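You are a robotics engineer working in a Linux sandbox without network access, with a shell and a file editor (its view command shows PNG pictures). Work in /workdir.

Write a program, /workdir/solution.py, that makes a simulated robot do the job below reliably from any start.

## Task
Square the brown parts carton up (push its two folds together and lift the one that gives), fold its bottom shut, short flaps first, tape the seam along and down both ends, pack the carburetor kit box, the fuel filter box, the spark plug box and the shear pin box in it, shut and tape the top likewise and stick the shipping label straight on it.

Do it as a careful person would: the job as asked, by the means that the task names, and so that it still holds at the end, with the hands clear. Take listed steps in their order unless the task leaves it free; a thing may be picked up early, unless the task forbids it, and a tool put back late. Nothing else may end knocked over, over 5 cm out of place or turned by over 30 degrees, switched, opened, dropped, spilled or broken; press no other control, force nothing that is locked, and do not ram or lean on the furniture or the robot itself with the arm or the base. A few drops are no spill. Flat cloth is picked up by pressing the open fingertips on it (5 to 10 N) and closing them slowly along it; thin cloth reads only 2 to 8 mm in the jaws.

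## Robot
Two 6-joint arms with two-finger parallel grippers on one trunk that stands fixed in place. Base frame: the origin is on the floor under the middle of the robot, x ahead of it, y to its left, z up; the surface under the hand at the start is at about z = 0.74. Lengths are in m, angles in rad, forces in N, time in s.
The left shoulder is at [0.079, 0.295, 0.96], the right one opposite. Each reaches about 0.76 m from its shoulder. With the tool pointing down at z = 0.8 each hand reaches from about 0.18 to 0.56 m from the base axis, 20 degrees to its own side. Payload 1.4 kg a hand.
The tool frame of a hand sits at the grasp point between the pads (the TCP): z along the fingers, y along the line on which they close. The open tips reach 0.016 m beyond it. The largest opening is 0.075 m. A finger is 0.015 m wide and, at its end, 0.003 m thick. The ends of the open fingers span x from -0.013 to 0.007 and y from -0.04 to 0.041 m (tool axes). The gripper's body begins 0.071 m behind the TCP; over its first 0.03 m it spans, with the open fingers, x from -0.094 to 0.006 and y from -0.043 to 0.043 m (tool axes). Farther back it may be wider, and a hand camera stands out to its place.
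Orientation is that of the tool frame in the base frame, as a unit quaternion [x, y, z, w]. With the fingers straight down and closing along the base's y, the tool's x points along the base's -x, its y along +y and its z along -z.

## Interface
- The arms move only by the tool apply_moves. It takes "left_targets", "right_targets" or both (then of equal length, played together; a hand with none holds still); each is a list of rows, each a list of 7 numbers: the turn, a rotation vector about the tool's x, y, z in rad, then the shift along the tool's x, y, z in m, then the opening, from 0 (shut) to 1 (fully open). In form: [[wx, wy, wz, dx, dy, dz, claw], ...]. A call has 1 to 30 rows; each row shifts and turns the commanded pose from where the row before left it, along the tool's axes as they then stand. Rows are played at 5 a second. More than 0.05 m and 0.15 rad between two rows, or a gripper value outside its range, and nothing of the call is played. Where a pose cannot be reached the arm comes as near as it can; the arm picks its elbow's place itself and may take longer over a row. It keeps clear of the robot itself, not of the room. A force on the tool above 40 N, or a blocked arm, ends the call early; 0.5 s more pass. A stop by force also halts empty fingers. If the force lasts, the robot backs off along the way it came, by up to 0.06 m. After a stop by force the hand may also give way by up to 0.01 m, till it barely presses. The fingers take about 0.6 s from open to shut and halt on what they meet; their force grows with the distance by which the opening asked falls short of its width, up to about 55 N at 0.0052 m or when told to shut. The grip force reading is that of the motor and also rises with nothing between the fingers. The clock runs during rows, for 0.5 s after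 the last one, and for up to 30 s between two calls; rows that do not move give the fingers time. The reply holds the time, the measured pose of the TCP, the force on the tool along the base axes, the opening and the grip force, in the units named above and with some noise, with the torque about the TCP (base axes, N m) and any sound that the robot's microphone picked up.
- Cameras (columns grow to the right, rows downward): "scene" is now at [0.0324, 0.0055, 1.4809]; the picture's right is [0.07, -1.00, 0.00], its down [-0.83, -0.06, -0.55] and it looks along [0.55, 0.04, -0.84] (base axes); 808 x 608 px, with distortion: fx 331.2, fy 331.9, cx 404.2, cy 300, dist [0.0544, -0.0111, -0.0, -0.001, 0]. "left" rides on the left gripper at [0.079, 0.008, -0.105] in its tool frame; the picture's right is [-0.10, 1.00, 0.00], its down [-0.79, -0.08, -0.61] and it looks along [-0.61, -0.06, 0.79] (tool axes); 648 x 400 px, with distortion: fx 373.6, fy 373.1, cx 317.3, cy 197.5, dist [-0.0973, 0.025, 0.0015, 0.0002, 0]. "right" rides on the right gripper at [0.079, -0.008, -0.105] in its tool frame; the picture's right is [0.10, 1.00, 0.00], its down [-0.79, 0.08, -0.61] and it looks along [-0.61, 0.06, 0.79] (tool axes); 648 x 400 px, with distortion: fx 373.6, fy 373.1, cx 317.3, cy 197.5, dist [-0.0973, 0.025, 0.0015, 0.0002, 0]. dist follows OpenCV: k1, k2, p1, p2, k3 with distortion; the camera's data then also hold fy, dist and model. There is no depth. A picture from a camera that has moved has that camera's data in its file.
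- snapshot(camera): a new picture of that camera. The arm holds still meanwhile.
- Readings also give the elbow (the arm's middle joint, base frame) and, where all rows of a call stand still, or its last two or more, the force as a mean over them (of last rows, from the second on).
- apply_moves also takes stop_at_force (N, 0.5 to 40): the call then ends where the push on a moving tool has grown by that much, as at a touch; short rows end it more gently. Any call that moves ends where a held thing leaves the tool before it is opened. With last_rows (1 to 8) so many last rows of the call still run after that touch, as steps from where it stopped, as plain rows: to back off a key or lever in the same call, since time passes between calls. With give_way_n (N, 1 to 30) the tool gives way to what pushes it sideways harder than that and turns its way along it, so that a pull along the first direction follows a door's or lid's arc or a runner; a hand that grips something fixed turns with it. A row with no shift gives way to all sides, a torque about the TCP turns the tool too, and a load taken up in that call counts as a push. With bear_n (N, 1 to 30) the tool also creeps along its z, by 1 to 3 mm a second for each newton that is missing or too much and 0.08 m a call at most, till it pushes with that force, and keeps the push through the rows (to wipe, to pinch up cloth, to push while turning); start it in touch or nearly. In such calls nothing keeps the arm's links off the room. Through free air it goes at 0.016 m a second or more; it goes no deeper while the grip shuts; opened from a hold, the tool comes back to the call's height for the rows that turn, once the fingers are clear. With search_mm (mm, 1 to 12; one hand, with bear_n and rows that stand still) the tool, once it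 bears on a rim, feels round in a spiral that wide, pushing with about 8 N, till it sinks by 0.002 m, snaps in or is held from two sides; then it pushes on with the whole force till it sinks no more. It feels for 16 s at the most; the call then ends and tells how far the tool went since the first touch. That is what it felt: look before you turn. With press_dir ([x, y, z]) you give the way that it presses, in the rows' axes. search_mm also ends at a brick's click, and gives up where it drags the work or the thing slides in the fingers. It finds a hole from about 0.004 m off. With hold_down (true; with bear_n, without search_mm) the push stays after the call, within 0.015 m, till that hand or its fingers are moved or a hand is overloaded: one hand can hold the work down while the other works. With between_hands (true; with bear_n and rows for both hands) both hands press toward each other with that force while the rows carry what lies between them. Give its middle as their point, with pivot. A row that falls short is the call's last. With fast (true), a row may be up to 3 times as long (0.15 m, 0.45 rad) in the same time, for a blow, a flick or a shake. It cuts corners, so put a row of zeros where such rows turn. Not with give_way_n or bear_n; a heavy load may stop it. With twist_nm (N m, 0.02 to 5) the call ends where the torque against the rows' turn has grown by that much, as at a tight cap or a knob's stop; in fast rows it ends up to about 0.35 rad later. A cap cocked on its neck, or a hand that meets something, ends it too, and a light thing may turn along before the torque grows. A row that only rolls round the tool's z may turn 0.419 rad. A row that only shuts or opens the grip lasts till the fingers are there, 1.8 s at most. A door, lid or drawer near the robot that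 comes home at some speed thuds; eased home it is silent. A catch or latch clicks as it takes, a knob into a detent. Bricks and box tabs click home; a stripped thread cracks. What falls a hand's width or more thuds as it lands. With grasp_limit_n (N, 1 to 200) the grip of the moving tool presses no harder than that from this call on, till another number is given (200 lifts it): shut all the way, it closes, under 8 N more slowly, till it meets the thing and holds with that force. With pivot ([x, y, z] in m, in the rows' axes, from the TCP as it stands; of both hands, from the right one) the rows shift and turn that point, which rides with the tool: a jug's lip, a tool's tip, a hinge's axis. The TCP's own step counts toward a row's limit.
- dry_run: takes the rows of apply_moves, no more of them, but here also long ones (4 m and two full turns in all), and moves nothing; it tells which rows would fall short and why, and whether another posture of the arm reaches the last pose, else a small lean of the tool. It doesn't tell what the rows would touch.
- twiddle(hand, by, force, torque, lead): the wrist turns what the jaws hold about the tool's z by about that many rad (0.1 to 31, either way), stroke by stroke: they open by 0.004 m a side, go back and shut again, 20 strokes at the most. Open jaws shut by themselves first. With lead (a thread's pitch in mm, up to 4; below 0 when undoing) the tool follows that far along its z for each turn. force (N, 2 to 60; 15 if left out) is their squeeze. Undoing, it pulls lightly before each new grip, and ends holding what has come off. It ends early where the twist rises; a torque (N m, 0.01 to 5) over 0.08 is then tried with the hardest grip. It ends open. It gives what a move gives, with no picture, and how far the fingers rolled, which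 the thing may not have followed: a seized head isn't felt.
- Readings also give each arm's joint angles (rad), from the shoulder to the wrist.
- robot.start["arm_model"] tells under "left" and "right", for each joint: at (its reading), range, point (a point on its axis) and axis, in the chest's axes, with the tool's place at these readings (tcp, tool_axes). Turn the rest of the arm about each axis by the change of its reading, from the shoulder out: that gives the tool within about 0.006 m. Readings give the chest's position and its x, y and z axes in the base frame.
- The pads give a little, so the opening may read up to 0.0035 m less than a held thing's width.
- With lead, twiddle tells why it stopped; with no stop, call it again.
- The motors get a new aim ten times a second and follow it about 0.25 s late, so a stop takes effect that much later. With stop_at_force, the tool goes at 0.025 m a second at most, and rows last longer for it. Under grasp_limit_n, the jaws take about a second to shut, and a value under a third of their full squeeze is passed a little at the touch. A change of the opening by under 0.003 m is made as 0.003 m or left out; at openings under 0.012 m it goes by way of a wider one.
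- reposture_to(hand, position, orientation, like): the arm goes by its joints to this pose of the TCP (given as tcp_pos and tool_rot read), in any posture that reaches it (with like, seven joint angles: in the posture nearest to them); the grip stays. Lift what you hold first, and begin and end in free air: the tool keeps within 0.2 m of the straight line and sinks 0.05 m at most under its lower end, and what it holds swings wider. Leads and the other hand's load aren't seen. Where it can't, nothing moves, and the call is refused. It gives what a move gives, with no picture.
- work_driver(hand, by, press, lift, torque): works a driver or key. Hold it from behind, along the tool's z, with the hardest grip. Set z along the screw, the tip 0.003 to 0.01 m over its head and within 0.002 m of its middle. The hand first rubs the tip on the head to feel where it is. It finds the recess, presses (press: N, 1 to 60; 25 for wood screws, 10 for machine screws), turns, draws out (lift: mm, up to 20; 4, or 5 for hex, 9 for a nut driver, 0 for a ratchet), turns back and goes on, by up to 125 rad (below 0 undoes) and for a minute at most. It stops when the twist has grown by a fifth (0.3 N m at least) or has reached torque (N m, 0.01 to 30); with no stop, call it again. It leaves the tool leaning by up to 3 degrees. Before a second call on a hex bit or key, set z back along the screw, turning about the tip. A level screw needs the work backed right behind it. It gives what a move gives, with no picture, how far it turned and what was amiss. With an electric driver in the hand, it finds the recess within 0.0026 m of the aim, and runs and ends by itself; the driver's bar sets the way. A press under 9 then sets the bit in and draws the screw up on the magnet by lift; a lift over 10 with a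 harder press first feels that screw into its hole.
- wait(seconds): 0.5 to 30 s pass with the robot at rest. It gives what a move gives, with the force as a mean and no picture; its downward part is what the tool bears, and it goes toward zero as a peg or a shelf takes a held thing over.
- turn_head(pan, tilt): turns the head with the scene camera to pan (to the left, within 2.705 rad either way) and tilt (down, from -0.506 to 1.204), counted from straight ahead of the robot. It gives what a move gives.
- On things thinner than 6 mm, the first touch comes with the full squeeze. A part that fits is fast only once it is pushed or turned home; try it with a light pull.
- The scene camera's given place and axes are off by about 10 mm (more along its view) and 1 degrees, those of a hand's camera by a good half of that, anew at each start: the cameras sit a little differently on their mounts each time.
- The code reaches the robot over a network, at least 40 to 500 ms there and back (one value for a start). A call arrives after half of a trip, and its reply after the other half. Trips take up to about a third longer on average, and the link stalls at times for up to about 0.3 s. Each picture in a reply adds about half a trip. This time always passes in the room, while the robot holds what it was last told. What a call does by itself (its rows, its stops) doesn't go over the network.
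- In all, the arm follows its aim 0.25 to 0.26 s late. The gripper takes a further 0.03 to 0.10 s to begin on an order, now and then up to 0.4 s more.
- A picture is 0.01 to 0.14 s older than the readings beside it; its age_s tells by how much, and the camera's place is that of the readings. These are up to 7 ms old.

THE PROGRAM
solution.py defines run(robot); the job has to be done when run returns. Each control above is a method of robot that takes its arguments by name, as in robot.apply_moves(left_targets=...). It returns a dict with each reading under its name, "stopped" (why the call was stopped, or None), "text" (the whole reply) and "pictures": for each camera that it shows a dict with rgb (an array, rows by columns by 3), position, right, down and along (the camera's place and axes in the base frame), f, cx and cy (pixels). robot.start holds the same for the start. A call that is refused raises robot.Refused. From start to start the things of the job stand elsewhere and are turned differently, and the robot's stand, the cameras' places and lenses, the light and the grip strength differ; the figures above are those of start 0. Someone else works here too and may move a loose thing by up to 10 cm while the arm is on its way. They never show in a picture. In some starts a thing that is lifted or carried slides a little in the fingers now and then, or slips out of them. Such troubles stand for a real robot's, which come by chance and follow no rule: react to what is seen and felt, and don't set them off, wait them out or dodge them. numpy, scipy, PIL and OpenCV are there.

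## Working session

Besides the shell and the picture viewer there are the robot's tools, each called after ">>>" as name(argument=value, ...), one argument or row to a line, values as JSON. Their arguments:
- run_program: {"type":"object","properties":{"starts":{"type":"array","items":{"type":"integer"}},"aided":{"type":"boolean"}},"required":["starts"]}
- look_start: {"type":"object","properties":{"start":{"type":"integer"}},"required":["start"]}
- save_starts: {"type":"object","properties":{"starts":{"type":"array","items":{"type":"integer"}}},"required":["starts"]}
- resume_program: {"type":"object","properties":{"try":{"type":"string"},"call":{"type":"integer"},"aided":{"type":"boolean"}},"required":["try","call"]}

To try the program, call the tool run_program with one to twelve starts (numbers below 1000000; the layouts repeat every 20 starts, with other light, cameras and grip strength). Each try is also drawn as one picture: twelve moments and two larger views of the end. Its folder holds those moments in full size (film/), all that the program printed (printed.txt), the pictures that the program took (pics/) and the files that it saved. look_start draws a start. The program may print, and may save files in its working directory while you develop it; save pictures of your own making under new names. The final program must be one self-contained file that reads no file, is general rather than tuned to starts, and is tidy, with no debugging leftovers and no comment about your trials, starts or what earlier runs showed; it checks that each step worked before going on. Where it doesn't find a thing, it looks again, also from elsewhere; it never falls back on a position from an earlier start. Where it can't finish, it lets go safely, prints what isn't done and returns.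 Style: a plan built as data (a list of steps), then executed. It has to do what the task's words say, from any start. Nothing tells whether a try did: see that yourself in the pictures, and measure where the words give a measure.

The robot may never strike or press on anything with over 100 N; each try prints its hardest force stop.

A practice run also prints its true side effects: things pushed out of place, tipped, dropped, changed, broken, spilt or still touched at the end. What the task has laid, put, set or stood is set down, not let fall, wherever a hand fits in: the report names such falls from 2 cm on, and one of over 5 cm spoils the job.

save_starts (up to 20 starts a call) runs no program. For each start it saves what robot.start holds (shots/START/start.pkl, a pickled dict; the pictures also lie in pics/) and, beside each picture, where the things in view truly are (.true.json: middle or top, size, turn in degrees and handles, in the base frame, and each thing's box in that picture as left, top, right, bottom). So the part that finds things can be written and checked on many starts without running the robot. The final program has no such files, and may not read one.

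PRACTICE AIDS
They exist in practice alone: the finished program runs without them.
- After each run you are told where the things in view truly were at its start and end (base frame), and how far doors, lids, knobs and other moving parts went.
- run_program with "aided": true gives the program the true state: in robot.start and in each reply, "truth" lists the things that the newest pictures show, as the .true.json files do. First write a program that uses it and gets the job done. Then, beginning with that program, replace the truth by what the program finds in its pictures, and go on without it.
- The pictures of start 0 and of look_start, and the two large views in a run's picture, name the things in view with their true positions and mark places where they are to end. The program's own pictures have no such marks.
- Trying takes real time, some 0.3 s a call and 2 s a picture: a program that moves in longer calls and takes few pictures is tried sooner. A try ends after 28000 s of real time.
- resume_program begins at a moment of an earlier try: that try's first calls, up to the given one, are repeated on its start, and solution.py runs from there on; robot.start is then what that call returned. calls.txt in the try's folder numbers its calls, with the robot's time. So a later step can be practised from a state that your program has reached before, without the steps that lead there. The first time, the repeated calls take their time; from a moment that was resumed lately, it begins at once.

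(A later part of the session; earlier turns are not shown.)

```bash
cd /workdir; grep -E "stuck|laid|held " runs/106_start{67,68,54}/log.txt | cut -c1-200; awk '/^== 8/{c++} c>=1' runs/106_start46/log.txt | cut -c1-190 | head -120
```

```text
runs/106_start67/log.txt:#124 L 630,-44,809 e-1,1,-6 o15 stopped in row 6 (left hand): the held thing left the tool; the commanded pose is now the   | lw2
runs/106_start67/log.txt:  print: Trying to move the boxes out of the way: a move ended early (stopped in row 6 (left hand): the held thing left the tool;
runs/106_start67/log.txt:TROUBLE 1 Trouble('a move ended early (stopped in row 6 (left hand): the held thing left the tool; the commanded pose is now the measured one)')
runs/106_start67/log.txt:    held [-7.8,15.4] [9,2] 101 89 (true [8,27,55] -2 24 )
runs/106_start67/log.txt:    held [-7.8,15.6] [10,2] 100 88 (true [1,27,47] -1 24 )
runs/106_start67/log.txt:    laid (true [-1,33,-3] 0 0 )
runs/106_start67/log.txt:    stuck 2m 33m -17m 97 (true [-1,33,-3] 0 0 )
runs/106_start68/log.txt:    held [-0.8,16.4] [15,5] 100 84 (true [7,25,52] 2 24 )
runs/106_start68/log.txt:    held [-1.0,15.9] [14,5] 100 85 (true [6,27,51] 1 24 )
runs/106_start68/log.txt:    laid (true [3,36,-2] 2 0 )
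runs/106_start68/log.txt:    stuck 2m 36m 1.2 96 (true [3,36,-3] 2 0 )
runs/106_start54/log.txt:    held [-2.5,15.5] [8,1] 102 87 (true [16,33,51] 2 24 )
runs/106_start54/log.txt:    held [-2.3,13.6] [8,1] 93 90 (true [9,29,51] -1 23 )
runs/106_start54/log.txt:    laid (true [0,34,-3] 0 0 )
runs/106_start54/log.txt:    stuck 3m 34m -421m 96 (true [0,34,-3] 0 0 )
== 8 turn the tape gun round for the bottom (call 281, t 496)
#282 look scene | C[403,-40,869]y155t90 bbf53
    find tape gun None
#283 turn_head   | C[403,-40,869]y155t90 bbf53
#284 look scene | C[403,-40,869]y155t90 bbf53
    find tape gun None
#285 turn_head   | C[403,-40,869]y155t90 bbf53
#286 look scene | C[403,-40,869]y155t90 bbf53
    find tape gun None
#287 turn_head   | C[403,-40,869]y155t90 bbf53
#288 R 558,-272,1101 e-2,-1,2 o75   | C[403,-40,869]y155t90 bbf53 btf2 fbf53 lbf89 lw87 rbf89
#289 look scene | C[403,-40,869]y155t90 bbf53 btf2 fbf53 lbf89 lw87 rbf89
#290 R 262,-501,1029 e2,-1,-1 o75   | C[403,-40,869]y155t90 bbf53
    find tape gun ([-17,-528,769] -35.3 89 48)
#291 turn_head   | C[403,-40,869]y155t90 bbf53
#292 look scene | C[403,-40,869]y155t90 bbf53
    find tape gun None
#293 turn_head   | C[403,-40,869]y155t90 bbf53
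#294 look scene | C[403,-40,869]y155t90 bbf53
    find tape gun None
#295 turn_head   | C[403,-40,869]y155t90 bbf53
#296 look scene | C[403,-40,869]y155t90 bbf53
    find tape gun None
#297 turn_head   | C[403,-40,869]y155t90 bbf53
#298 R 557,-270,1099 e-2,0,-1 o75   | C[403,-40,869]y155t90 bbf53 btf2 fbf53 lbf89 lw87 rbf89
#299 look scene | C[403,-40,869]y155t90 bbf53 btf2 fbf53 lbf89 lw87 rbf89
#300 R 262,-501,1029 e2,-1,-1 o75   | C[403,-40,869]y155t90 bbf53
    find tape gun ([-18,-528,769] -35.2 89 49)
#301 turn_head   | C[403,-40,869]y155t90 bbf53
#302 R -18,-533,823 e0,-6,6 o75   | C[438,28,869]y155t90
#303 look scene | C[438,28,869]y155t90
    confirm tape gun 301
#304 R -19,-532,784 e-1,-5,7 o75   | C[438,28,869]y155t90
#305 R -19,-532,753 e-1,-4,6 o75   | C[438,28,869]y155t90
#306 R -20,-535,753 e-2,-7,5 o22   | C[438,28,869]y155t90
#307 R -16,-528,856 e-2,8,-6 o22   | C[438,28,869]y155t90
    gun [-5,12,-7]
#308 R 137,-652,861 e3,7,-4 o22   | C[438,28,869]y155t90
#309 R 137,-657,801 e3,4,1 o22   | C[438,28,869]y155t90
#310 R 139,-653,753 e0,1,7 o22   | C[438,28,869]y155t90
#311 R 139,-656,753 e1,-2,8 o60   | C[438,28,869]y155t90
#312 R 141,-648,839 e2,4,-3 o60   | C[438,28,869]y155t90
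#313 R 259,-502,1028 e-1,-2,-2 o75   | C[403,-40,869]y155t90 bbf53
#314 wait   | C[403,-40,869]y155t90 bbf53
== 9 take the tape gun for the bottom (call 314, t 556)
#315 look scene | C[403,-40,869]y155t90 bbf53
    carton [403,-42] -24.6 -2.8 [95.0,99.5,52.2,52.5] 96 (err [0,-2] 0 true 89,89,53,53)
#316 look scene | C[403,-40,869]y155t90 bbf53
    find tape gun None
#317 turn_head   | C[403,-40,869]y155t90 bbf53
#318 look scene | C[403,-40,869]y155t90 bbf53
    find tape gun None
#319 turn_head   | C[403,-40,869]y155t90 bbf53
#320 look scene | C[403,-40,869]y155t90 bbf53
    find tape gun None
#321 turn_head   | C[403,-40,869]y155t90 bbf53
#322 R 560,-270,1102 e0,0,2 o75   | C[403,-40,869]y155t90 bbf53 btf2 fbf53 lbf89 lw87 rbf89
#323 look scene | C[403,-40,869]y155t90 bbf53 btf2 fbf53 lbf89 lw87 rbf89
#324 R 263,-503,1030 e3,-3,0 o75   | C[403,-40,869]y155t90 bbf53
    find tape gun ([139,-584,769] -159.3 80 71)
#325 turn_head   | C[403,-40,869]y155t90 bbf53
#326 R 95,-605,825 e2,-3,7 o75   | C[438,28,869]y155t90
#327 look scene | C[438,28,869]y155t90
    confirm tape gun 0
#328 R 94,-606,788 e2,-4,10 o75   | C[438,28,869]y155t90
#329 R 93,-637,784 e2,-31,34 o75   | C[438,28,869]y155t90
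#330 R 99,-661,788 e7,-52,38 o0   | C[438,28,869]y155t90
  print: Trying to take the tape gun for the bottom: the handle of the tape gun is not between the fingers.
TROUBLE 9 Trouble('the handle of the tape gun is not between the fingers')
  @ grip_gun:1804 < take_gun:2019 < carry_out:2641
#331 look scene | C[438,28,869]y155t90
#332 L 262,503,1104 e1,2,-4 o75   | C[438,28,869]y155t90
#333 R 100,-658,865 e1,2,-3 o0   | C[438,28,869]y155t90
#334 L 260,503,1027 e0,3,-2 o75   | C[438,28,869]y155t90
#335 R 260,-503,1027 e0,-2,-3 o75   | C[403,-40,869]y155t90 bbf53
#336 wait   | C[403,-40,869]y155t90 bbf53
== 8 turn the tape gun round for the bottom (call 336, t 590)
#337 look scene | C[403,-40,869]y155t90 bbf53
    find tape gun None
#338 turn_head   | C[403,-40,869]y155t90 bbf53
#339 look scene | C[403,-40,869]y155t90 bbf53
    find tape gun None
#340 turn_head   | C[403,-40,869]y155t90 bbf53
#341 look scene | C[403,-40,869]y155t90 bbf53
    find tape gun None
#342 turn_head   | C[403,-40,869]y155t90 bbf53
#343 R 561,-273,1107 e1,-3,7 o75   | C[403,-40,869]y155t90 bbf53 btf2 fbf53 lbf89 lw87 rbf89
#344 look scene | C[403,-40,869]y155t90 bbf53 btf2 fbf53 lbf89 lw87 rbf89
#345 R 264,-503,1031 e4,-3,1 o75   | C[403,-40,869]y155t90 bbf53
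    find tape gun ([151,-667,769] -195.7 84 73)
#346 turn_head   | C[403,-40,869]y155t90 bbf53
#347 wait   | C[403,-40,869]y155t90 bbf53
== 9 take the tape gun for the bottom (call 347, t 607)
#348 look scene | C[403,-40,869]y155t90 bbf53
    carton [403,-42] -24.7 -4.0 [94.7,100.3,51.9,52.9] 97 (err [-1,-2] 0 true 89,89,53,53)
#349 look scene | C[403,-40,869]y155t90 bbf53
    find tape gun None
#350 turn_head   | C[403,-40,869]y155t90 bbf53
#351 look scene | C[403,-40,869]y155t90 bbf53
    find tape gun None
#352 turn_head   | C[403,-40,869]y155t90 bbf53
#353 look scene | C[403,-40,869]y155t90 bbf53
    find tape gun None
#354 turn_head   | C[403,-40,869]y155t90 bbf53
#355 R 560,-273,1104 e1,-3,4 o75   | C[403,-40,869]y155t90 bbf53 btf2 fbf53 lbf89 lw87 rbf89
#356 look scene | C[403,-40,869]y155t90 bbf53 btf2 fbf53 lbf89 lw87 rbf89
#357 R 263,-502,1028 e3,-2,-1 o75   | C[403,-40,869]y155t90 bbf53
    find tape gun ([150,-663,769] -193.8 85 73)
#358 turn_head   | C[403,-40,869]y155t90 bbf53
#359 R 105,-651,825 e2,0,8 o75   | C[438,28,869]y155t90
#360 look scene | C[438,28,869]y155t90
    confirm tape gun 0
#361 R 106,-656,786 e3,-4,9 o75   | C[438,28,869]y155t90
#362 R 105,-655,755 e3,-4,8 o75   | C[438,28,869]y155t90
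#363 R 104,-658,755 e2,-7,7 o22   | C[438,28,869]y155t90
#364 R 104,-651,854 e11,0,-15 o22   | C[438,28,869]y155t90
    gun None
#365 wait   | C[438,28,869]y155t90
== 10 tape the bottom (call 365, t 634)
#366 L 333,-9,1014 e-6,4,-2 o75   | C[403,-40,869]y155t90 bbf53 fbf53 lbf89 lw87 rbf89
```

View /workdir/runs/106_start46/film.png

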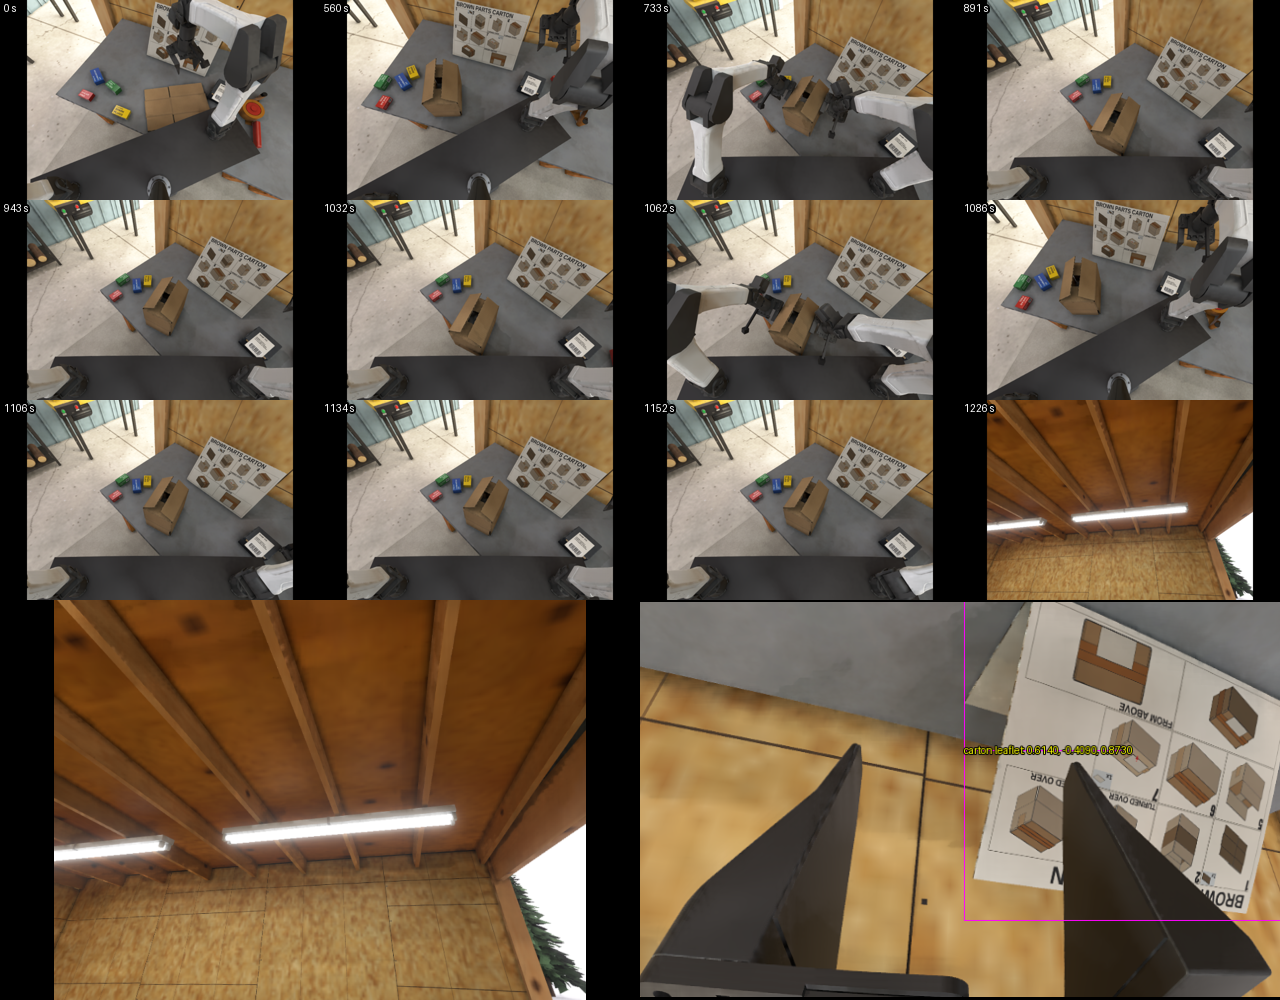

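```bash
cd /workdir; tail -12 runs/106_start46/log.txt | cut -c1-160; tail -5 runs/106_start46/calls.txt | cut -c1-200; sed -n 148,170p dev/harness.py; cat src/30_camera.py | sed -n 1,75p; sed -n 1,200p src/50_things.py
```

```text
#682 L 264,507,1026 e3,6,-4 o75   | bbf53 fbf53 lbf89 lw87 rbf89
#683 R 105,-655,924 e15,-8,-9 o22   | 
#684 R 102,-642,864 e15,-6,-5 o22   | 
#685 R 101,-645,801 e13,-8,-2 o22   | 
#686 R 101,-641,753 e6,-3,7 o22   | 
#687 R 101,-641,753 e6,-3,8 o60   | 
#688 R 104,-640,839 e3,0,-3 o60   | 
#689 R 263,-504,1032 e4,-4,2 o75   | 
  print: Not done: tape the bottom; lay the tape gun down; check the bottom tape; bring the carton to the middle; tip it on its e
#690 look scene | C[345,75,869]y158t90
#691 turn_head   | C[345,75,869]y158t90
END FAIL 10 t 1225 real 1335
687 1218.2 s apply_moves
688 1219.7 s apply_moves
689 1222.1 s apply_moves
690 1222.3 s snapshot
691 1225.4 s turn_head
            end=f'FAIL {k} {e!r}'; log(end); log('  @',' < '.join(f'{f.name}:{f.lineno}' for f in traceback.extract_tb(e.__traceback__)[::-1][:5])); break
        if k is None: end=f'FAIL {S.k}'; break
    try:
        if after and end=='done': after(job)
    except Exception as e: end=f'FAIL after: {e!r}'; log(end); log('  @',' < '.join(f'{f.name}:{f.lineno}' for f in traceback.extract_tb(e.__traceback__)[::-1][:5]))
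    try: job.body.look(); job.body.call('turn_head',pan=2.6,tilt=-.5)
    except Exception: pass
    log('END',end,f't {S.t:.0f} real {time.time()-t0:.0f}')
# ---------------------------------------------------------------------------------------------
# Cameras, and their calibration together with the arms
# ---------------------------------------------------------------------------------------------

class View:
    """An undistorted picture, with the camera's pose as it was read and as it truly was."""

    def __init__(self, picture, arm=None):
        self.focus, self.middle = vec(picture['f'], picture['fy']), vec(picture['cx'], picture['cy'])
        lens = np.r_[np.c_[np.diag(self.focus), self.middle], [Z]]
        straight = cv2.initUndistortRectifyMap(lens, np.array(picture['dist'], float), None, lens,
                                               picture['rgb'].shape[1::-1], cv2.CV_32FC1)
        self.rgb = cv2.remap(picture['rgb'], *straight, cv2.INTER_CUBIC)
        self.robot = np.zeros((0, 4))
        self.told = np.array(picture['position']), np.c_[picture['right'], picture['down'], picture['along']]
        self.place, self.axes = self.told
        self.side = arm.side if arm else 0
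        if arm:
            self.reading = arm.reading
            self.strain = weight_torque(arm.side, arm.reading) - arm.torque()
            self.hand = chain(arm.side, arm.reading)[:2]

    def pose(self, errors):
        """The true pose, given the mount's shift and turn and the joints' offsets and flex."""
        place, axes = self.told
        if self.side:
            point, turn = chain(self.side, self.reading + errors[6:12] + errors[12:18] * self.strain)[:2]
            change = turn @ self.hand[1].T
            place, axes = point + change @ (place - self.hand[0]), change @ axes
        return place + axes @ errors[:3], axes @ from_rotvec(errors[3:6])

    def pixels(self, points):
        local = (np.reshape(points, (-1, 3)) - self.place) @ self.axes
        return local[:, :2] / np.maximum(local[:, 2:], .02) * self.focus + self.middle

    def slopes(self, pixels):
        return (np.reshape(pixels, (-1, 2)) - self.middle) / self.focus

    def on_level(self, pixels, z):
        """Where the rays of these pixels meet the level plane at height z."""
        slopes = self.slopes(pixels)
        rays = np.c_[slopes, np.ones(len(slopes))] @ self.axes.T
        return self.place + rays * (z - self.place[2]) / np.minimum(rays[:, 2:], -.01)


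def features(view):
    grey = cv2.cvtColor(view.rgb, cv2.COLOR_RGB2GRAY)
    keys, looks = cv2.SIFT_create(1500, contrastThreshold=.02).detectAndCompute(grey, None)
    if len(keys) < 10:
        return np.zeros((0, 2)), np.zeros((0, 128), np.float32)
    return view.slopes(np.array([key.pt for key in keys]) - .25), np.sqrt(looks / looks.sum(1, keepdims=True))


def matches(first, second):
    """Index pairs of the features that two pictures share."""
    (slopes_a, looks_a), (slopes_b, looks_b) = first, second
    if min(len(looks_a), len(looks_b)) < 10:
        return []
    unlike = 1 - looks_a @ looks_b.T
    rows, best = np.arange(len(unlike)), unlike.argmin(1)
    two = np.partition(unlike, 1, axis=1)
    moved = np.linalg.norm(slopes_a - slopes_b[best], axis=1) > .007
    rows = rows[(unlike.argmin(0)[best] == rows) & (two[:, 0] < .6 * two[:, 1]) & moved]
    if len(rows) < 10:
        return []
    _, fits = cv2.findEssentialMat(slopes_a[rows], slopes_b[best[rows]], np.eye(3), cv2.RANSAC, .999, .003)
    if fits is None or fits.sum() < 10:
        return []
    rows = rows[fits.ravel() > 0]
    return list(zip(rows, best[rows]))


def sightings(views):
    """Marks that show in several views: for each sighting its mark, its view and its slopes."""
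    found = [features(view) for view in views]
# ---------------------------------------------------------------------------------------------
# The things, and how to find them
# ---------------------------------------------------------------------------------------------

# Colours after balancing on the grey table: least and greatest hue, and the saturation at an edge.
BROWN = (22, 40, .22)
ORANGE = (20, 40, .56)
RED = (-18, 14, .33)
GUN_COLOURS = (-18, 40, .52)


def balanced(view):
    """Hue, saturation and brightness, such that the table is grey and of brightness 1."""
    if not hasattr(view, 'hsv'):
        spots = np.array([(x, y, TABLE) for x in np.arange(.25, .62, .01) for y in np.arange(-.6, .5, .01)])
        u, v = view.pixels(spots).round().astype(int).T
        seen = (u >= 0) & (u < view.rgb.shape[1]) & (v >= 0) & (v < view.rgb.shape[0])
        colours = view.rgb[v[seen], u[seen]][~hidden(view)[v[seen], u[seen]]] + 1.
        colours = colours[np.ptp(colours, axis=1) < .3 * colours.max(1)]
        grey = np.median(colours, axis=0) if len(colours) > 20 else vec(115, 115, 115)
        view.hsv = cv2.cvtColor(((view.rgb + 1.) / grey).astype(np.float32), cv2.COLOR_RGB2HSV)
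    return view.hsv


def outline(view, points):
    return cv2.convexHull(view.pixels(points).astype(np.float32))[:, 0]


def covered(view, blocks):
    mask = np.zeros(view.rgb.shape[:2], np.uint8)
    for block in blocks:
        cv2.fillConvexPoly(mask, outline(view, block.corners()).round().astype(np.int32), 1)
    return mask > 0


def hidden(view, blocks=()):
    """The pixels that the robot or these blocks may cover."""
    mask = np.zeros(view.rgb.shape[:2], np.uint8)
    depths = (view.robot[:, :3] - view.place) @ view.axes[:, 2]
    for pixel, radius, depth in zip(view.pixels(view.robot[:, :3]), view.robot[:, 3], depths):
        if depth > .03:
            slant = math.hypot(1, size(view.slopes(pixel)) / 2)
            cv2.circle(mask, pixel.astype(int).tolist(), int((radius + .003) * slant / depth * view.focus[0] + 2), 1, -1)
    return (mask > 0) | covered(view, [*blocks, *([] if view.side else [BASE_PLATE])])


def tinted(view, colour):
    """For each pixel, from 1 where it has this colour to -1 where it has not."""
    low, high, edge = colour
    hue, saturation, brightness = cv2.split(balanced(view))
    inside = (high - low) / 2 - np.abs(nearest(hue, (low + high) / 2) - (low + high) / 2)
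    return np.minimum.reduce([(saturation - edge) / .12, inside / 3, (brightness - .2) / .05]).clip(-1, 1)


def without_lettering(view, evidence):
    return cv2.morphologyEx(evidence, cv2.MORPH_CLOSE, np.ones((21, 21) if view.side else (7, 7)))


def without_holes(evidence):
    solid = cv2.morphologyEx((evidence > 0).astype(np.uint8), cv2.MORPH_CLOSE, np.ones((5, 5), np.uint8))
    return np.where(binary_erosion(binary_fill_holes(solid), iterations=2), np.float32(1), evidence)


def patches(evidence, least=25):
    """The pixels of each connected patch, largest first."""
    mask = cv2.morphologyEx((evidence > 0).astype(np.uint8), cv2.MORPH_CLOSE, np.ones((3, 3), np.uint8))
    _, labels, stats, _ = cv2.connectedComponentsWithStats(mask)
    order = [n for n in np.argsort(-stats[:, cv2.CC_STAT_AREA]) if n and stats[n, cv2.CC_STAT_AREA] >= least]
    return [np.argwhere(labels == n)[:, ::-1] for n in order[:12]]


def within_reach(point):
    return -.05 < point[0] < .8 and abs(point[1]) < .75


class Fit:
    """Lays the outline of a shape over the evidence in a picture.

    A shape is a function from numbers to solids, each given by its corners. `cover` tells how well
    the pixels within the outline agree, `spill` how much of its border is of the same colour, and
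    `seen` how much of it is in view.
    """

    def __init__(self, view, evidence, shape, starts, steps, unknown):
        self.view, self.shape = view, shape
        pixels = view.pixels(np.concatenate([solid for start in starts for solid in shape(start)]))
        pad = 8 + .15 * np.ptp(pixels, axis=0).max()
        self.corner = np.floor(pixels.min(0) - pad).clip(-500, 1000)
        self.extent = np.ceil(pixels.max(0) + pad - self.corner).clip(1, 900).astype(int)
        self.zoom = float(np.clip(300 / self.extent.max(), .5, 4))
        self.known, self.evidence = self.cut(~unknown), self.cut(np.where(unknown, 0, evidence))
        self.values = self.refine(np.array(max(starts, key=self.score), float), steps)
        inside = self.draw(self.values) > 127
        border = (cv2.dilate(inside.astype(np.uint8), np.ones((17, 17), np.uint8)) > 0) & ~cv2.dilate(
            inside.astype(np.uint8), np.ones((7, 7), np.uint8)).astype(bool)
        self.seen = self.known[inside].sum() / max(1, inside.sum())
        self.cover = (self.evidence[inside] > 0).sum() / max(1, self.known[inside].sum())
        self.spill = (self.evidence[border] > 0).sum() / max(1, self.known[border].sum())
        self.quality = self.cover - self.spill if self.seen > .3 else 0

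    def cut(self, picture):
        return cv2.warpAffine(picture.astype(np.float32), np.c_[np.eye(2), -self.corner] * self.zoom,
                              (self.extent * self.zoom).astype(int).tolist())

    def polygon(self, solid):
        return (((outline(self.view, solid) - self.corner) * self.zoom).clip(-5000, 5000) * 16).astype(np.int32)

    def draw(self, values):
        mask = np.zeros(self.evidence.shape, np.uint8)
        for solid in self.shape(values):
            cv2.fillConvexPoly(mask, self.polygon(solid), 255, cv2.LINE_AA, 4)
        return mask

    def score(self, values):
        return float(np.vdot(self.draw(values).astype(np.float32), self.evidence)) / 255

    def refine(self, values, steps):
        for scale in (1, .3):
            simplex = values + np.r_[[np.zeros(len(steps))], np.diag(steps) * scale]
            values = minimize(lambda tried: -self.score(tried), values, method='Nelder-Mead', options=dict(
                initial_simplex=simplex, maxfev=50 * len(steps), xatol=1, fatol=.3)).x
        return values


class CartonFit(Fit):
    """A fit of faces that are each of even brightness; later faces cover earlier ones.

    The numbers are x, y, bearing, shear and the flaps' angles. The last five leave their
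    expected values only for good evidence.
    """

    def __init__(self, view, evidence, shape, starts, steps, unknown):
        self.expected, self.shade = starts[0][3:], None
        super().__init__(view, evidence, shape, starts, steps, unknown)

    def score(self, values):
        if self.shade is None:
            self.shade = self.cut(np.log(balanced(self.view)[..., 2] + .3))
        faces = np.zeros(self.evidence.shape, np.uint8)
        for n, face in enumerate(self.shape(values), 1):
            cv2.fillConvexPoly(faces, self.polygon(face), n, cv2.LINE_8, 4)
        counted = (faces > 0) & (self.known > .9)
        labels, shade = faces[counted], self.shade[counted]
        means = np.bincount(labels, shade) / np.bincount(labels).clip(1)
        uneven = np.minimum(np.abs(shade - means[labels]) * 1.5, .6).sum()
        surprise = 25 * np.log1p(((values[3:] - self.expected) / 8) ** 2).sum() + 10 * abs(values[3])
        return float(self.evidence[counted].sum() - uneven - surprise * self.zoom ** 2)

    def refine(self, values, steps):
        values = np.r_[super().refine(values, steps)[:4], values[4:]]
        for k in range(4, len(values)):
            values = max((np.r_[values[:k], angle, values[k + 1:]] for angle in range(-40, 100, 8)), key=self.score)
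        return super().refine(values, steps)


def thickest(patch):
    """The pixel that lies deepest inside a patch."""
    corner = patch.min(0) - 1
    mask = np.zeros(np.ptp(patch, axis=0) + 3, np.uint8)
    mask[tuple((patch - corner).T)] = 1
    return corner + np.unravel_index(cv2.distanceTransform(mask, cv2.DIST_L2, 5).argmax(), mask.shape)


def search(view, evidence, shape, height, bearings, unknown, centre=lambda patch: patch.mean(0), least=.65):
    """Fit a shape of x, y and bearing to each patch that may be it; returns the best fit or None."""
    fits = []
    for patch in patches(np.where(unknown, 0, evidence)):
        middle = view.on_level(centre(patch), height)[0]
        starts = [vec(*middle[:2], bearing) for bearing in bearings]
        expected = cv2.contourArea(outline(view, np.concatenate(shape(starts[0]))))
        if within_reach(middle) and .12 < len(patch) / max(expected, 1) < 2.5:
            fits.append(Fit(view, evidence, shape, starts, (.008, .008, 8), unknown))
    best = max(fits, key=lambda fit: fit.quality * min(1, fit.seen + .3), default=None)
    return best if best and best.quality > least else None


@dataclass(eq=False)
class Box:
    name: str
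    measures: tuple
    colour: tuple
    place: np.ndarray = None
    bearing: float = 0.
    packed: bool = False

    def block(self, values=None):
        x, y, bearing = (*self.place[:2], self.bearing) if values is None else values
        return upright((x, y), bearing, *self.measures)

    def shape(self, values):
        return [self.block(values).corners()]

    def evidence(self, view):
        return without_lettering(view, tinted(view, self.colour))

    def find(self, view, blocks=()):
        carton = not view.side and binary_opening(tinted(view, BROWN) > 0, iterations=5)
        fit = search(view, self.evidence(view), self.shape, TABLE + self.measures[2] * .7, range(0, 180, 15),
                     hidden(view, blocks) | carton)
        if fit:
```

```bash
cd /workdir; cat src/20_arm.py src/40_body.py
```

```text
# ---------------------------------------------------------------------------------------------
# The arms
# ---------------------------------------------------------------------------------------------

LOW = vec(-2.583, -1.536, .3, -1.536, .035, -2.059)
HIGH = vec(3.019, 2.059, 3.054, 1.536, 3.107, 2.059)
SPARE = vec(.1, .1, .25, .1, .1, .1)    # of the joints' ranges, on the way through free air
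STIFFNESS = vec(80, 80, 80, 10, 10, 10)      # N m / rad, of the motors
FLEX = vec(.001, .0012, .0003, .013, .009, .013)   # rad / N m, behind the motors
MOST_YIELD = .088       # a hand that stays much farther behind its command counts as blocked
FLANGE = np.array([[0., 0, 1], [0, 1, 0], [-1, 0, 0]])
WIDEST = .075
TIP = vec(0, 0, .016)
FINGER_BALLS = 14
BASE_PLATE = Block(vec(0, 0, .835), np.eye(3), vec(.16, .44, .015))


def chain(side, q):
    """The TCP, the tool's axes, and a point on and the axis of each joint (side 1 is left)."""
    axes = (-side * Z, Y, Y, Y, side * Z, -side * X)
    zeros = (0, 0, math.pi / 2, 0, math.pi / 2, 0)
    links = ((.02, 0, 0), (0, 0, .264), (.245, 0, .06), (.074, 0, 0), (0, 0, 0), (.1663, 0, -.044))
    point, turn, points, hinges = vec(.06, side * .3, .96), np.eye(3), [], []
    for angle, axis, zero, link in zip(q, axes, zeros, links):
        points.append(point)
        hinges.append(turn @ axis)
        turn = turn @ from_rotvec(axis * (angle - zero))
        point = point + turn @ link
    return point, turn @ FLANGE, np.array(points), np.array(hinges)


def solve_joints(side, point, turn):
    """The joints for a pose, regardless of their ranges. Beyond its reach the arm is stretched."""
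    wrist = point - turn @ vec(.044, 0, .1663) - vec(.06, side * .3, .96)
    swing = math.atan2(wrist[1], wrist[0])
    hand = from_rotvec(-swing * Z) @ turn @ FLANGE.T
    sway, pitch = math.asin(np.clip(hand[1, 0], -1, 1)), math.atan2(-hand[2, 0], hand[0, 0])
    rest = from_rotvec(-sway * Z) @ from_rotvec(-pitch * Y) @ hand
    out = math.hypot(wrist[0], wrist[1]) - .02 - .074 * math.cos(pitch)
    up = wrist[2] + .074 * math.sin(pitch)
    upper, fore = .264, math.hypot(.245, .06)
    span = (out ** 2 + up ** 2 - upper ** 2 - fore ** 2) / (2 * upper * fore)
    bend = math.acos(np.clip(span, -1, 1))
    shoulder = math.atan2(out, up) - math.atan2(fore * math.sin(bend), upper + fore * math.cos(bend))
    elbow = bend + math.atan2(.06, .245)
    nod = nearest(pitch - shoulder - elbow + math.pi / 2, 0, 2 * math.pi)
    return vec(-side * swing, shoulder, elbow - max(0, span - 1), nod, math.pi / 2 + side * sway,
               -side * math.atan2(rest[2, 1], rest[1, 1]))


def leeway(q):
    """How far the joints are from the ends of their ranges."""
    return float(min((q - LOW).min(), (HIGH - q).min()))


def weight_torque(side, q):
    """What the arm's own weight exerts on each joint."""
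    point, turn, joints, hinges = chain(side, q)
    masses = ((1., (joints[1] + joints[2]) / 2), (.9, (joints[2] + joints[3]) / 2),
              (.4, (joints[3] + joints[4]) / 2), (.35, joints[4]), (.55, point - turn @ vec(.04, 0, .09)))
    torque = np.zeros(6)
    for n, (mass, middle) in enumerate(masses, 2):
        torque[:n] += (np.cross(middle - joints[:n], -9.81 * mass * Z) * hinges[:n]).sum(1)
    return torque


def hand_balls(opening):
    """Balls that fill a hand, in the tool frame; those of the fingers come first."""
    finger = ((0, .003, .009, .007), (-.008, .005, -.006, .011), (-.004, .007, -.026, .011),
              (-.026, .008, -.026, .014), (-.008, .011, -.05, .015), (-.04, .011, -.048, .016),
              (-.076, .012, -.055, .017))
    balls = [(x, s * (opening / 2 + y), z, r) for x, y, z, r in finger for s in (-1, 1)]
    balls += [(x, y, -.086, .024) for x in (-.072, -.016) for y in (-.022, .022)]
    balls += [(-.044, 0, -.115, .032), (-.044, 0, -.155, .032), (.02, 0, -.108, .011),
              (.055, 0, -.12, .011), (.088, 0, -.12, .019)]
    return np.array(balls)


def arm_balls(side, q, opening, load=None):
    """Balls that fill an arm and its load. The last seven are the upper arm."""
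    point, turn, joints, hinges = chain(side, q)
    hand = np.r_[hand_balls(opening), load.balls] if load else hand_balls(opening)
    motor = side * hinges[4]
    crook = joints[2] - np.cross(hinges[2], unit(joints[3] - joints[2])) * .055
    return np.r_[np.c_[point + hand[:, :3] @ turn.T, hand[:, 3]],
                 ball_row(joints[4], joints[4] + motor * .055, .032, 3),
                 ball_row(joints[3], joints[4] + motor * .04, .032, 3),
                 ball_row(joints[3], crook, .036, 8), ball_row(joints[2], joints[1], .042, 7)]


def body_gap(balls):
    """How much nearer an arm may come to the robot's base plate, the arms' feet and the head's mast."""
    lower = balls[:-7]
    feet = np.c_[lower[:, 0] - .06, np.abs(lower[:, 1]) - .3, np.maximum(lower[:, 2] - .96, 0)]
    return min(BASE_PLATE.gap(lower) - .011, (np.linalg.norm(feet, axis=1) - lower[:, 3]).min() - .068,
               (np.hypot(balls[:, 0] + .04, balls[:, 1]) - balls[:, 3]).min() - .036)


@dataclass
class Load:
    """What a hand holds, in the tool frame: balls that fill it, its weight and where that acts."""
    balls: np.ndarray
    weight: float = 0.
    balance: np.ndarray = field(default_factory=TIP.copy)


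@dataclass
class Goal:
    """The tool's point `at` is to rest at `place` and exert `push` there, bearing its load or not."""
    place: np.ndarray
    turn: np.ndarray
    grip: float = None
    push: np.ndarray = field(default_factory=NOTHING.copy)
    at: np.ndarray = field(default_factory=TIP.copy)
    bearing_load: bool = True

    def joints(self, side):
        return solve_joints(side, self.place - self.turn @ self.at, self.turn)

    def shifted(self, step, **changes):
        return replace(self, place=self.place + step, **changes)


class Arm:
    """One arm: its readings, its commanded pose, and how both differ from where it truly is."""

    def __init__(self, name, side):
        self.name, self.side = name, side
        self.offset, self.flex = np.zeros(6), FLEX.copy()
        self.reading = self.opening = self.aim = None
        self.grip = 1.
        self.aim_known = True
        self.load = None
        self.put_back = None   # a function that sets down what the hand holds

    def read(self, reply):
        self.reading = np.delete(reply[self.name + '_joint angles'], 2)
        self.opening = reply[self.name + '_opening']

    def relax(self, reply):
        """Take the measured pose as the commanded one, as the robot does at a stop."""
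        self.aim = (np.array(reply[self.name + '_tcp_pos']),
                    Rotation.from_quat(reply[self.name + '_tool_rot']).as_matrix())

    def aim_joints(self):
        return solve_joints(self.side, *self.aim)

    def torque(self):
        return STIFFNESS * (self.aim_joints() - self.reading)

    def joints(self):
        return self.reading + self.offset + self.flex * (weight_torque(self.side, self.reading) - self.torque())

    def turn(self):
        return chain(self.side, self.joints())[1]

    def point(self, at=TIP):
        point, turn = chain(self.side, self.joints())[:2]
        return point + turn @ at

    def here(self, at=TIP, **changes):
        return Goal(self.point(at), self.turn(), at=at, **changes)

    def balls(self, q=None):
        return arm_balls(self.side, self.joints() if q is None else q, self.opening, self.load)

    def comfort(self, goal, blocks=()):
        """The least of the joints' leeway at a goal and ten times the arm's clearance there."""
        q, opening = goal.joints(self.side), WIDEST * (self.grip if goal.grip is None else goal.grip)
        balls, asked = arm_balls(self.side, q, opening), self.asked(q, goal)
        above = (balls[FINGER_BALLS:, 2] - balls[FINGER_BALLS:, 3]).min() - TABLE
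        beside = body_gap(arm_balls(self.side, asked, opening)) + .012
        return min(leeway(q), leeway(asked) + .1, 10 * min(above, beside, *(block.gap(balls) for block in blocks)))

    def ease(self, goal, wanted=.2):
        """The goal, with the hand leaned outward as far as it takes to give the joints some leeway."""
        if leeway(goal.joints(self.side)) >= wanted:
            return goal
        outward = tool(heading(goal.place - vec(.06, self.side * .3, 0)), 70)[:, 2]
        axis = unit(np.cross(goal.turn[:, 2], outward))
        leaned = [replace(goal, turn=spin(axis, angle) @ goal.turn) for angle in range(0, 42, 2)]
        return max(leaned, key=lambda each: min(wanted, leeway(each.joints(self.side))))

    def asked(self, q, goal=None):
        """The joints to ask for, so that the soft arm rests at q with its load and exerts a goal's force."""
        point, turn, joints, hinges = chain(self.side, q)
        torque = np.cross(hinges, goal.place - joints) @ goal.push if goal else np.zeros(6)
        if self.load and (not goal or goal.bearing_load):
            torque += np.cross(hinges, point + turn @ self.load.balance - joints) @ Z * self.load.weight
        if torque.any():
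            torque = torque / max(1, size(chain(self.side, q + torque / STIFFNESS)[0] - point) / MOST_YIELD)
        return q - self.offset - self.flex * (weight_torque(self.side, q) - torque) + torque / STIFFNESS

    def command(self, goal):
        """The joints to ask for a goal, within what the robot allows."""
        q = self.ease(goal, .04).joints(self.side)
        if leeway(q) < -.15:
            raise Trouble(f'the {self.name} hand cannot reach there')
        q = self.asked(q, goal)
        if goal.push.any() and size(goal.place - self.point(goal.at)) < .025:
            lead = size(chain(self.side, q)[0] - chain(self.side, self.reading)[0])
            q = self.reading + (q - self.reading) / max(1, lead / (MOST_YIELD + .004))
        return np.clip(q, LOW + .005, HIGH - .005)


# ---------------------------------------------------------------------------------------------
# Moving and looking
# ---------------------------------------------------------------------------------------------

class Body:
    """The robot, commanded in true places."""

    def __init__(self, robot):
        self.robot = robot
        self.left, self.right = self.arms = Arm('left', 1), Arm('right', -1)
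        self.errors = {side: Calibration.USUAL[part] for side, part in Calibration.PART.items()}
        self.heard = ''
        for arm in self.arms:
            arm.read(robot.start)
            arm.relax(robot.start)

    def call(self, name, **arguments):
        try:
            reply = getattr(self.robot, name)(**arguments)
        except self.robot.Refused as refusal:
            raise Trouble(f'the robot refused a move ({refusal})') from refusal
        if 'left_tcp_pos' in reply:
            for arm in self.arms:
                arm.read(reply)
        self.heard += ''.join(line for line in reply['text'].splitlines() if 'heard' in line)
        return reply

    def other(self, arm):
        return self.right if arm is self.left else self.left

    def wait(self, seconds):
        self.call('wait', seconds=seconds)

    def calibrate(self, errors):
        self.errors = errors
        for arm in self.arms:
            arm.offset, arm.flex = errors[arm.side][6:12], errors[arm.side][12:18]

    def look(self, arm=None):
        """A picture from the head, or from a hand."""
        camera = arm.name if arm else 'scene'
        view = View(self.call('snapshot', camera=camera)['pictures'][camera], arm)
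        view.place, view.axes = view.pose(self.errors[view.side])
        view.robot = np.concatenate([each.balls()[:FINGER_BALLS if each is arm else None] for each in self.arms])
        return view

    def play(self, tracks, **options):
        """Send {arm: [(TCP, axes, grip), ...]} as rows."""
        count = max(map(len, tracks.values()))
        tracks = {arm: [(*arm.aim, arm.grip), *track, *track[-1:] * (count - len(track))] for arm, track in tracks.items()}
        for start in range(0, count, 30):
            parts = {arm: track[start:start + 31] for arm, track in tracks.items()}
            reply = self.call('apply_moves', **options, **{arm.name + '_targets': as_rows(part) for arm, part in parts.items()})
            shortfalls = re.findall(r'(left|right) hand out of reach.*row (\d+).*short by ([\d.]+) m', reply['text'])
            for arm, part in parts.items():
                row = min((int(row) for _, row, _ in shortfalls), default=len(part) - 1)
                (old_point, old_turn, _), (point, turn, arm.grip) = part[row - 1:row + 1]
                short = sum(float(short) for name, _, short in shortfalls if name == arm.name)
                share = max(0, 1 - short / max(1e-6, size(point - old_point)))
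                arm.aim = old_point + (point - old_point) * share, blend(old_turn, turn, share)
                if reply['stopped']:
                    arm.relax(reply)
                if reply['stopped'] or shortfalls:
                    arm.aim_known = False
            if reply['stopped']:
                raise Trouble(f'a move ended early ({reply["stopped"]})')
            if shortfalls and any(size(track[-1][0] - arm.aim[0]) > .015 for arm, track in tracks.items()):
                raise Trouble(f'the {shortfalls[0][0]} hand falls short of its goal')
            if shortfalls:
                break

    def reset_aim(self, arm):
        """In free air, give a hand its commanded pose anew, as it is only roughly known after a stop."""
        if not arm.aim_known:
            self.call('reposture_to', hand=arm.name, position=arm.aim[0].tolist(),
                      orientation=Rotation.from_matrix(arm.aim[1]).as_quat().tolist(),
                      like=np.insert(arm.aim_joints(), 2, 0).tolist())
            arm.aim_known = True

    def move(self, goals, step=.03, swing=.12, **options):
        """Take the hands along straight lines through {arm: [goal, ...]}, in step with each other."""
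        tracks = {arm: [(*arm.aim, arm.grip)] for arm in goals}
        for k in range(max(map(len, goals.values()))):
            ends, rows = {}, 1
            for arm, track in tracks.items():
                goal = goals[arm][min(k, len(goals[arm]) - 1)]
                point, turn = chain(arm.side, arm.command(goal))[:2]
                ends[arm] = point, turn, track[-1][2] if goal.grip is None else goal.grip
                rows = max(rows, math.ceil(size(point - track[-1][0]) / step),
                           math.ceil(size(to_rotvec(track[-1][1].T @ turn)) / swing))
            for arm, (point, turn, grip) in ends.items():
                old_point, old_turn, _ = tracks[arm][-1]
                tracks[arm] += [(old_point + (point - old_point) * share, blend(old_turn, turn, share), grip)
                                for share in np.arange(1, rows + 1) / rows]
        self.play({arm: track[1:] for arm, track in tracks.items()}, **options)

    def go(self, arm, *goals, **options):
        self.move({arm: list(goals)}, **options)

    def set_grip(self, arm, grip, **options):
        self.play({arm: [(*arm.aim, grip)] * 3}, **options)

    def release(self, arm, grip):
        arm.load = arm.put_back = None
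        self.set_grip(arm, grip)

    def travel(self, arm, goal, blocks=(), step=.04):
        """Take a hand through free air to a goal, by its joints and clear of everything."""
        end = arm.command(arm.ease(goal))
        grip = arm.grip if goal.grip is None else goal.grip
        route = find_route(arm, arm.aim_joints(), end, self.other(arm).balls(), blocks)
        track = []
        for a, b in zip(route, route[1:]):
            for rows in range(1, 200):
                poses = [chain(arm.side, q)[:2] for q in np.linspace(a, b, rows + 1)]
                if all(size(p[0] - q[0]) < step and np.trace(p[1].T @ q[1]) > 1 + 2 * math.cos(3.5 * step)
                       for p, q in zip(poses, poses[1:])):
                    break
            track += [(*pose, grip) for pose in poses[1:]]
        self.play({arm: track})

    def creep(self, arm, *goals):
        """Go from goal to goal and make up for the joints' friction; returns what that adds."""
        trim = NOTHING
        for goal in goals:
            self.go(arm, goal.shifted(trim), step=.01)
            miss = goal.place - arm.point(goal.at)
            trim = (trim + .5 * miss).clip(-.012, .012)
            note('miss', miss)  #DEV
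        return trim


def as_rows(track):
    return [[*map(float, to_rotvec(old_turn.T @ turn)), *map(float, (point - old_point) @ old_turn), float(grip)]
            for (old_point, old_turn, _), (point, turn, grip) in zip(track, track[1:])]


def clearance(balls, other, blocks):
    """How far an arm is from the table, the robot, the other arm and the blocks."""
    return min((balls[:, 2] - balls[:, 3]).min() - TABLE, body_gap(balls) + .015, ball_gap(balls, other) - .015,
               *(block.gap(balls) for block in blocks), 1)


def find_route(arm, start, end, other, blocks):
    """Joints to ask for, from start to end, so that the arm keeps clear, or as clear as at the two ends."""
    def room(q):
        return clearance(arm.balls(2 * q - arm.asked(q)), other, blocks)

    ends = [(q, room(q)) for q in (start, end)]

    def shortfall(route):
        worst = 0
        for a, b in zip(route, route[1:]):
            for q in np.linspace(a, b, 3 + int(np.abs(b - a).max() / .08))[1:]:
                needed = min(.03, *(gap + .08 * max(0, np.abs(q - near).max() - .1) - .003 for near, gap in ends))
                worst = max(worst, needed - room(q))
                if worst > best[0]:
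                    return worst
        return worst

    def lifted(q, rise):
        point, turn = chain(arm.side, q)[:2]
        return np.clip(solve_joints(arm.side, point + Z * rise, turn), LOW + SPARE, HIGH - SPARE)

    routes = [[start, end]]
    for rise in (.05, .1, .16, .23):
        routes += [[start, lifted((start + end) / 2, rise), end], [start, lifted(start, rise), end],
                   [start, lifted(end, rise), end], [start, lifted(start, rise), lifted(end, rise), end]]
    chance = np.random.default_rng(0)
    for _ in range(60):
        via = np.clip(lifted((start + end) / 2, .12) + chance.normal(0, .35, 6), LOW + SPARE, HIGH - SPARE)
        routes.append([start, lifted(start, .07), via, lifted(end, .07), end])
    best = (.02, None)
    for route in routes:
        best = min(best, (shortfall(route), route), key=lambda pair: pair[0])
        if best[0] <= 0:
            break
    if best[1] is None:
        raise Trouble(f'the {arm.name} hand finds no free way')
    return best[1]
```

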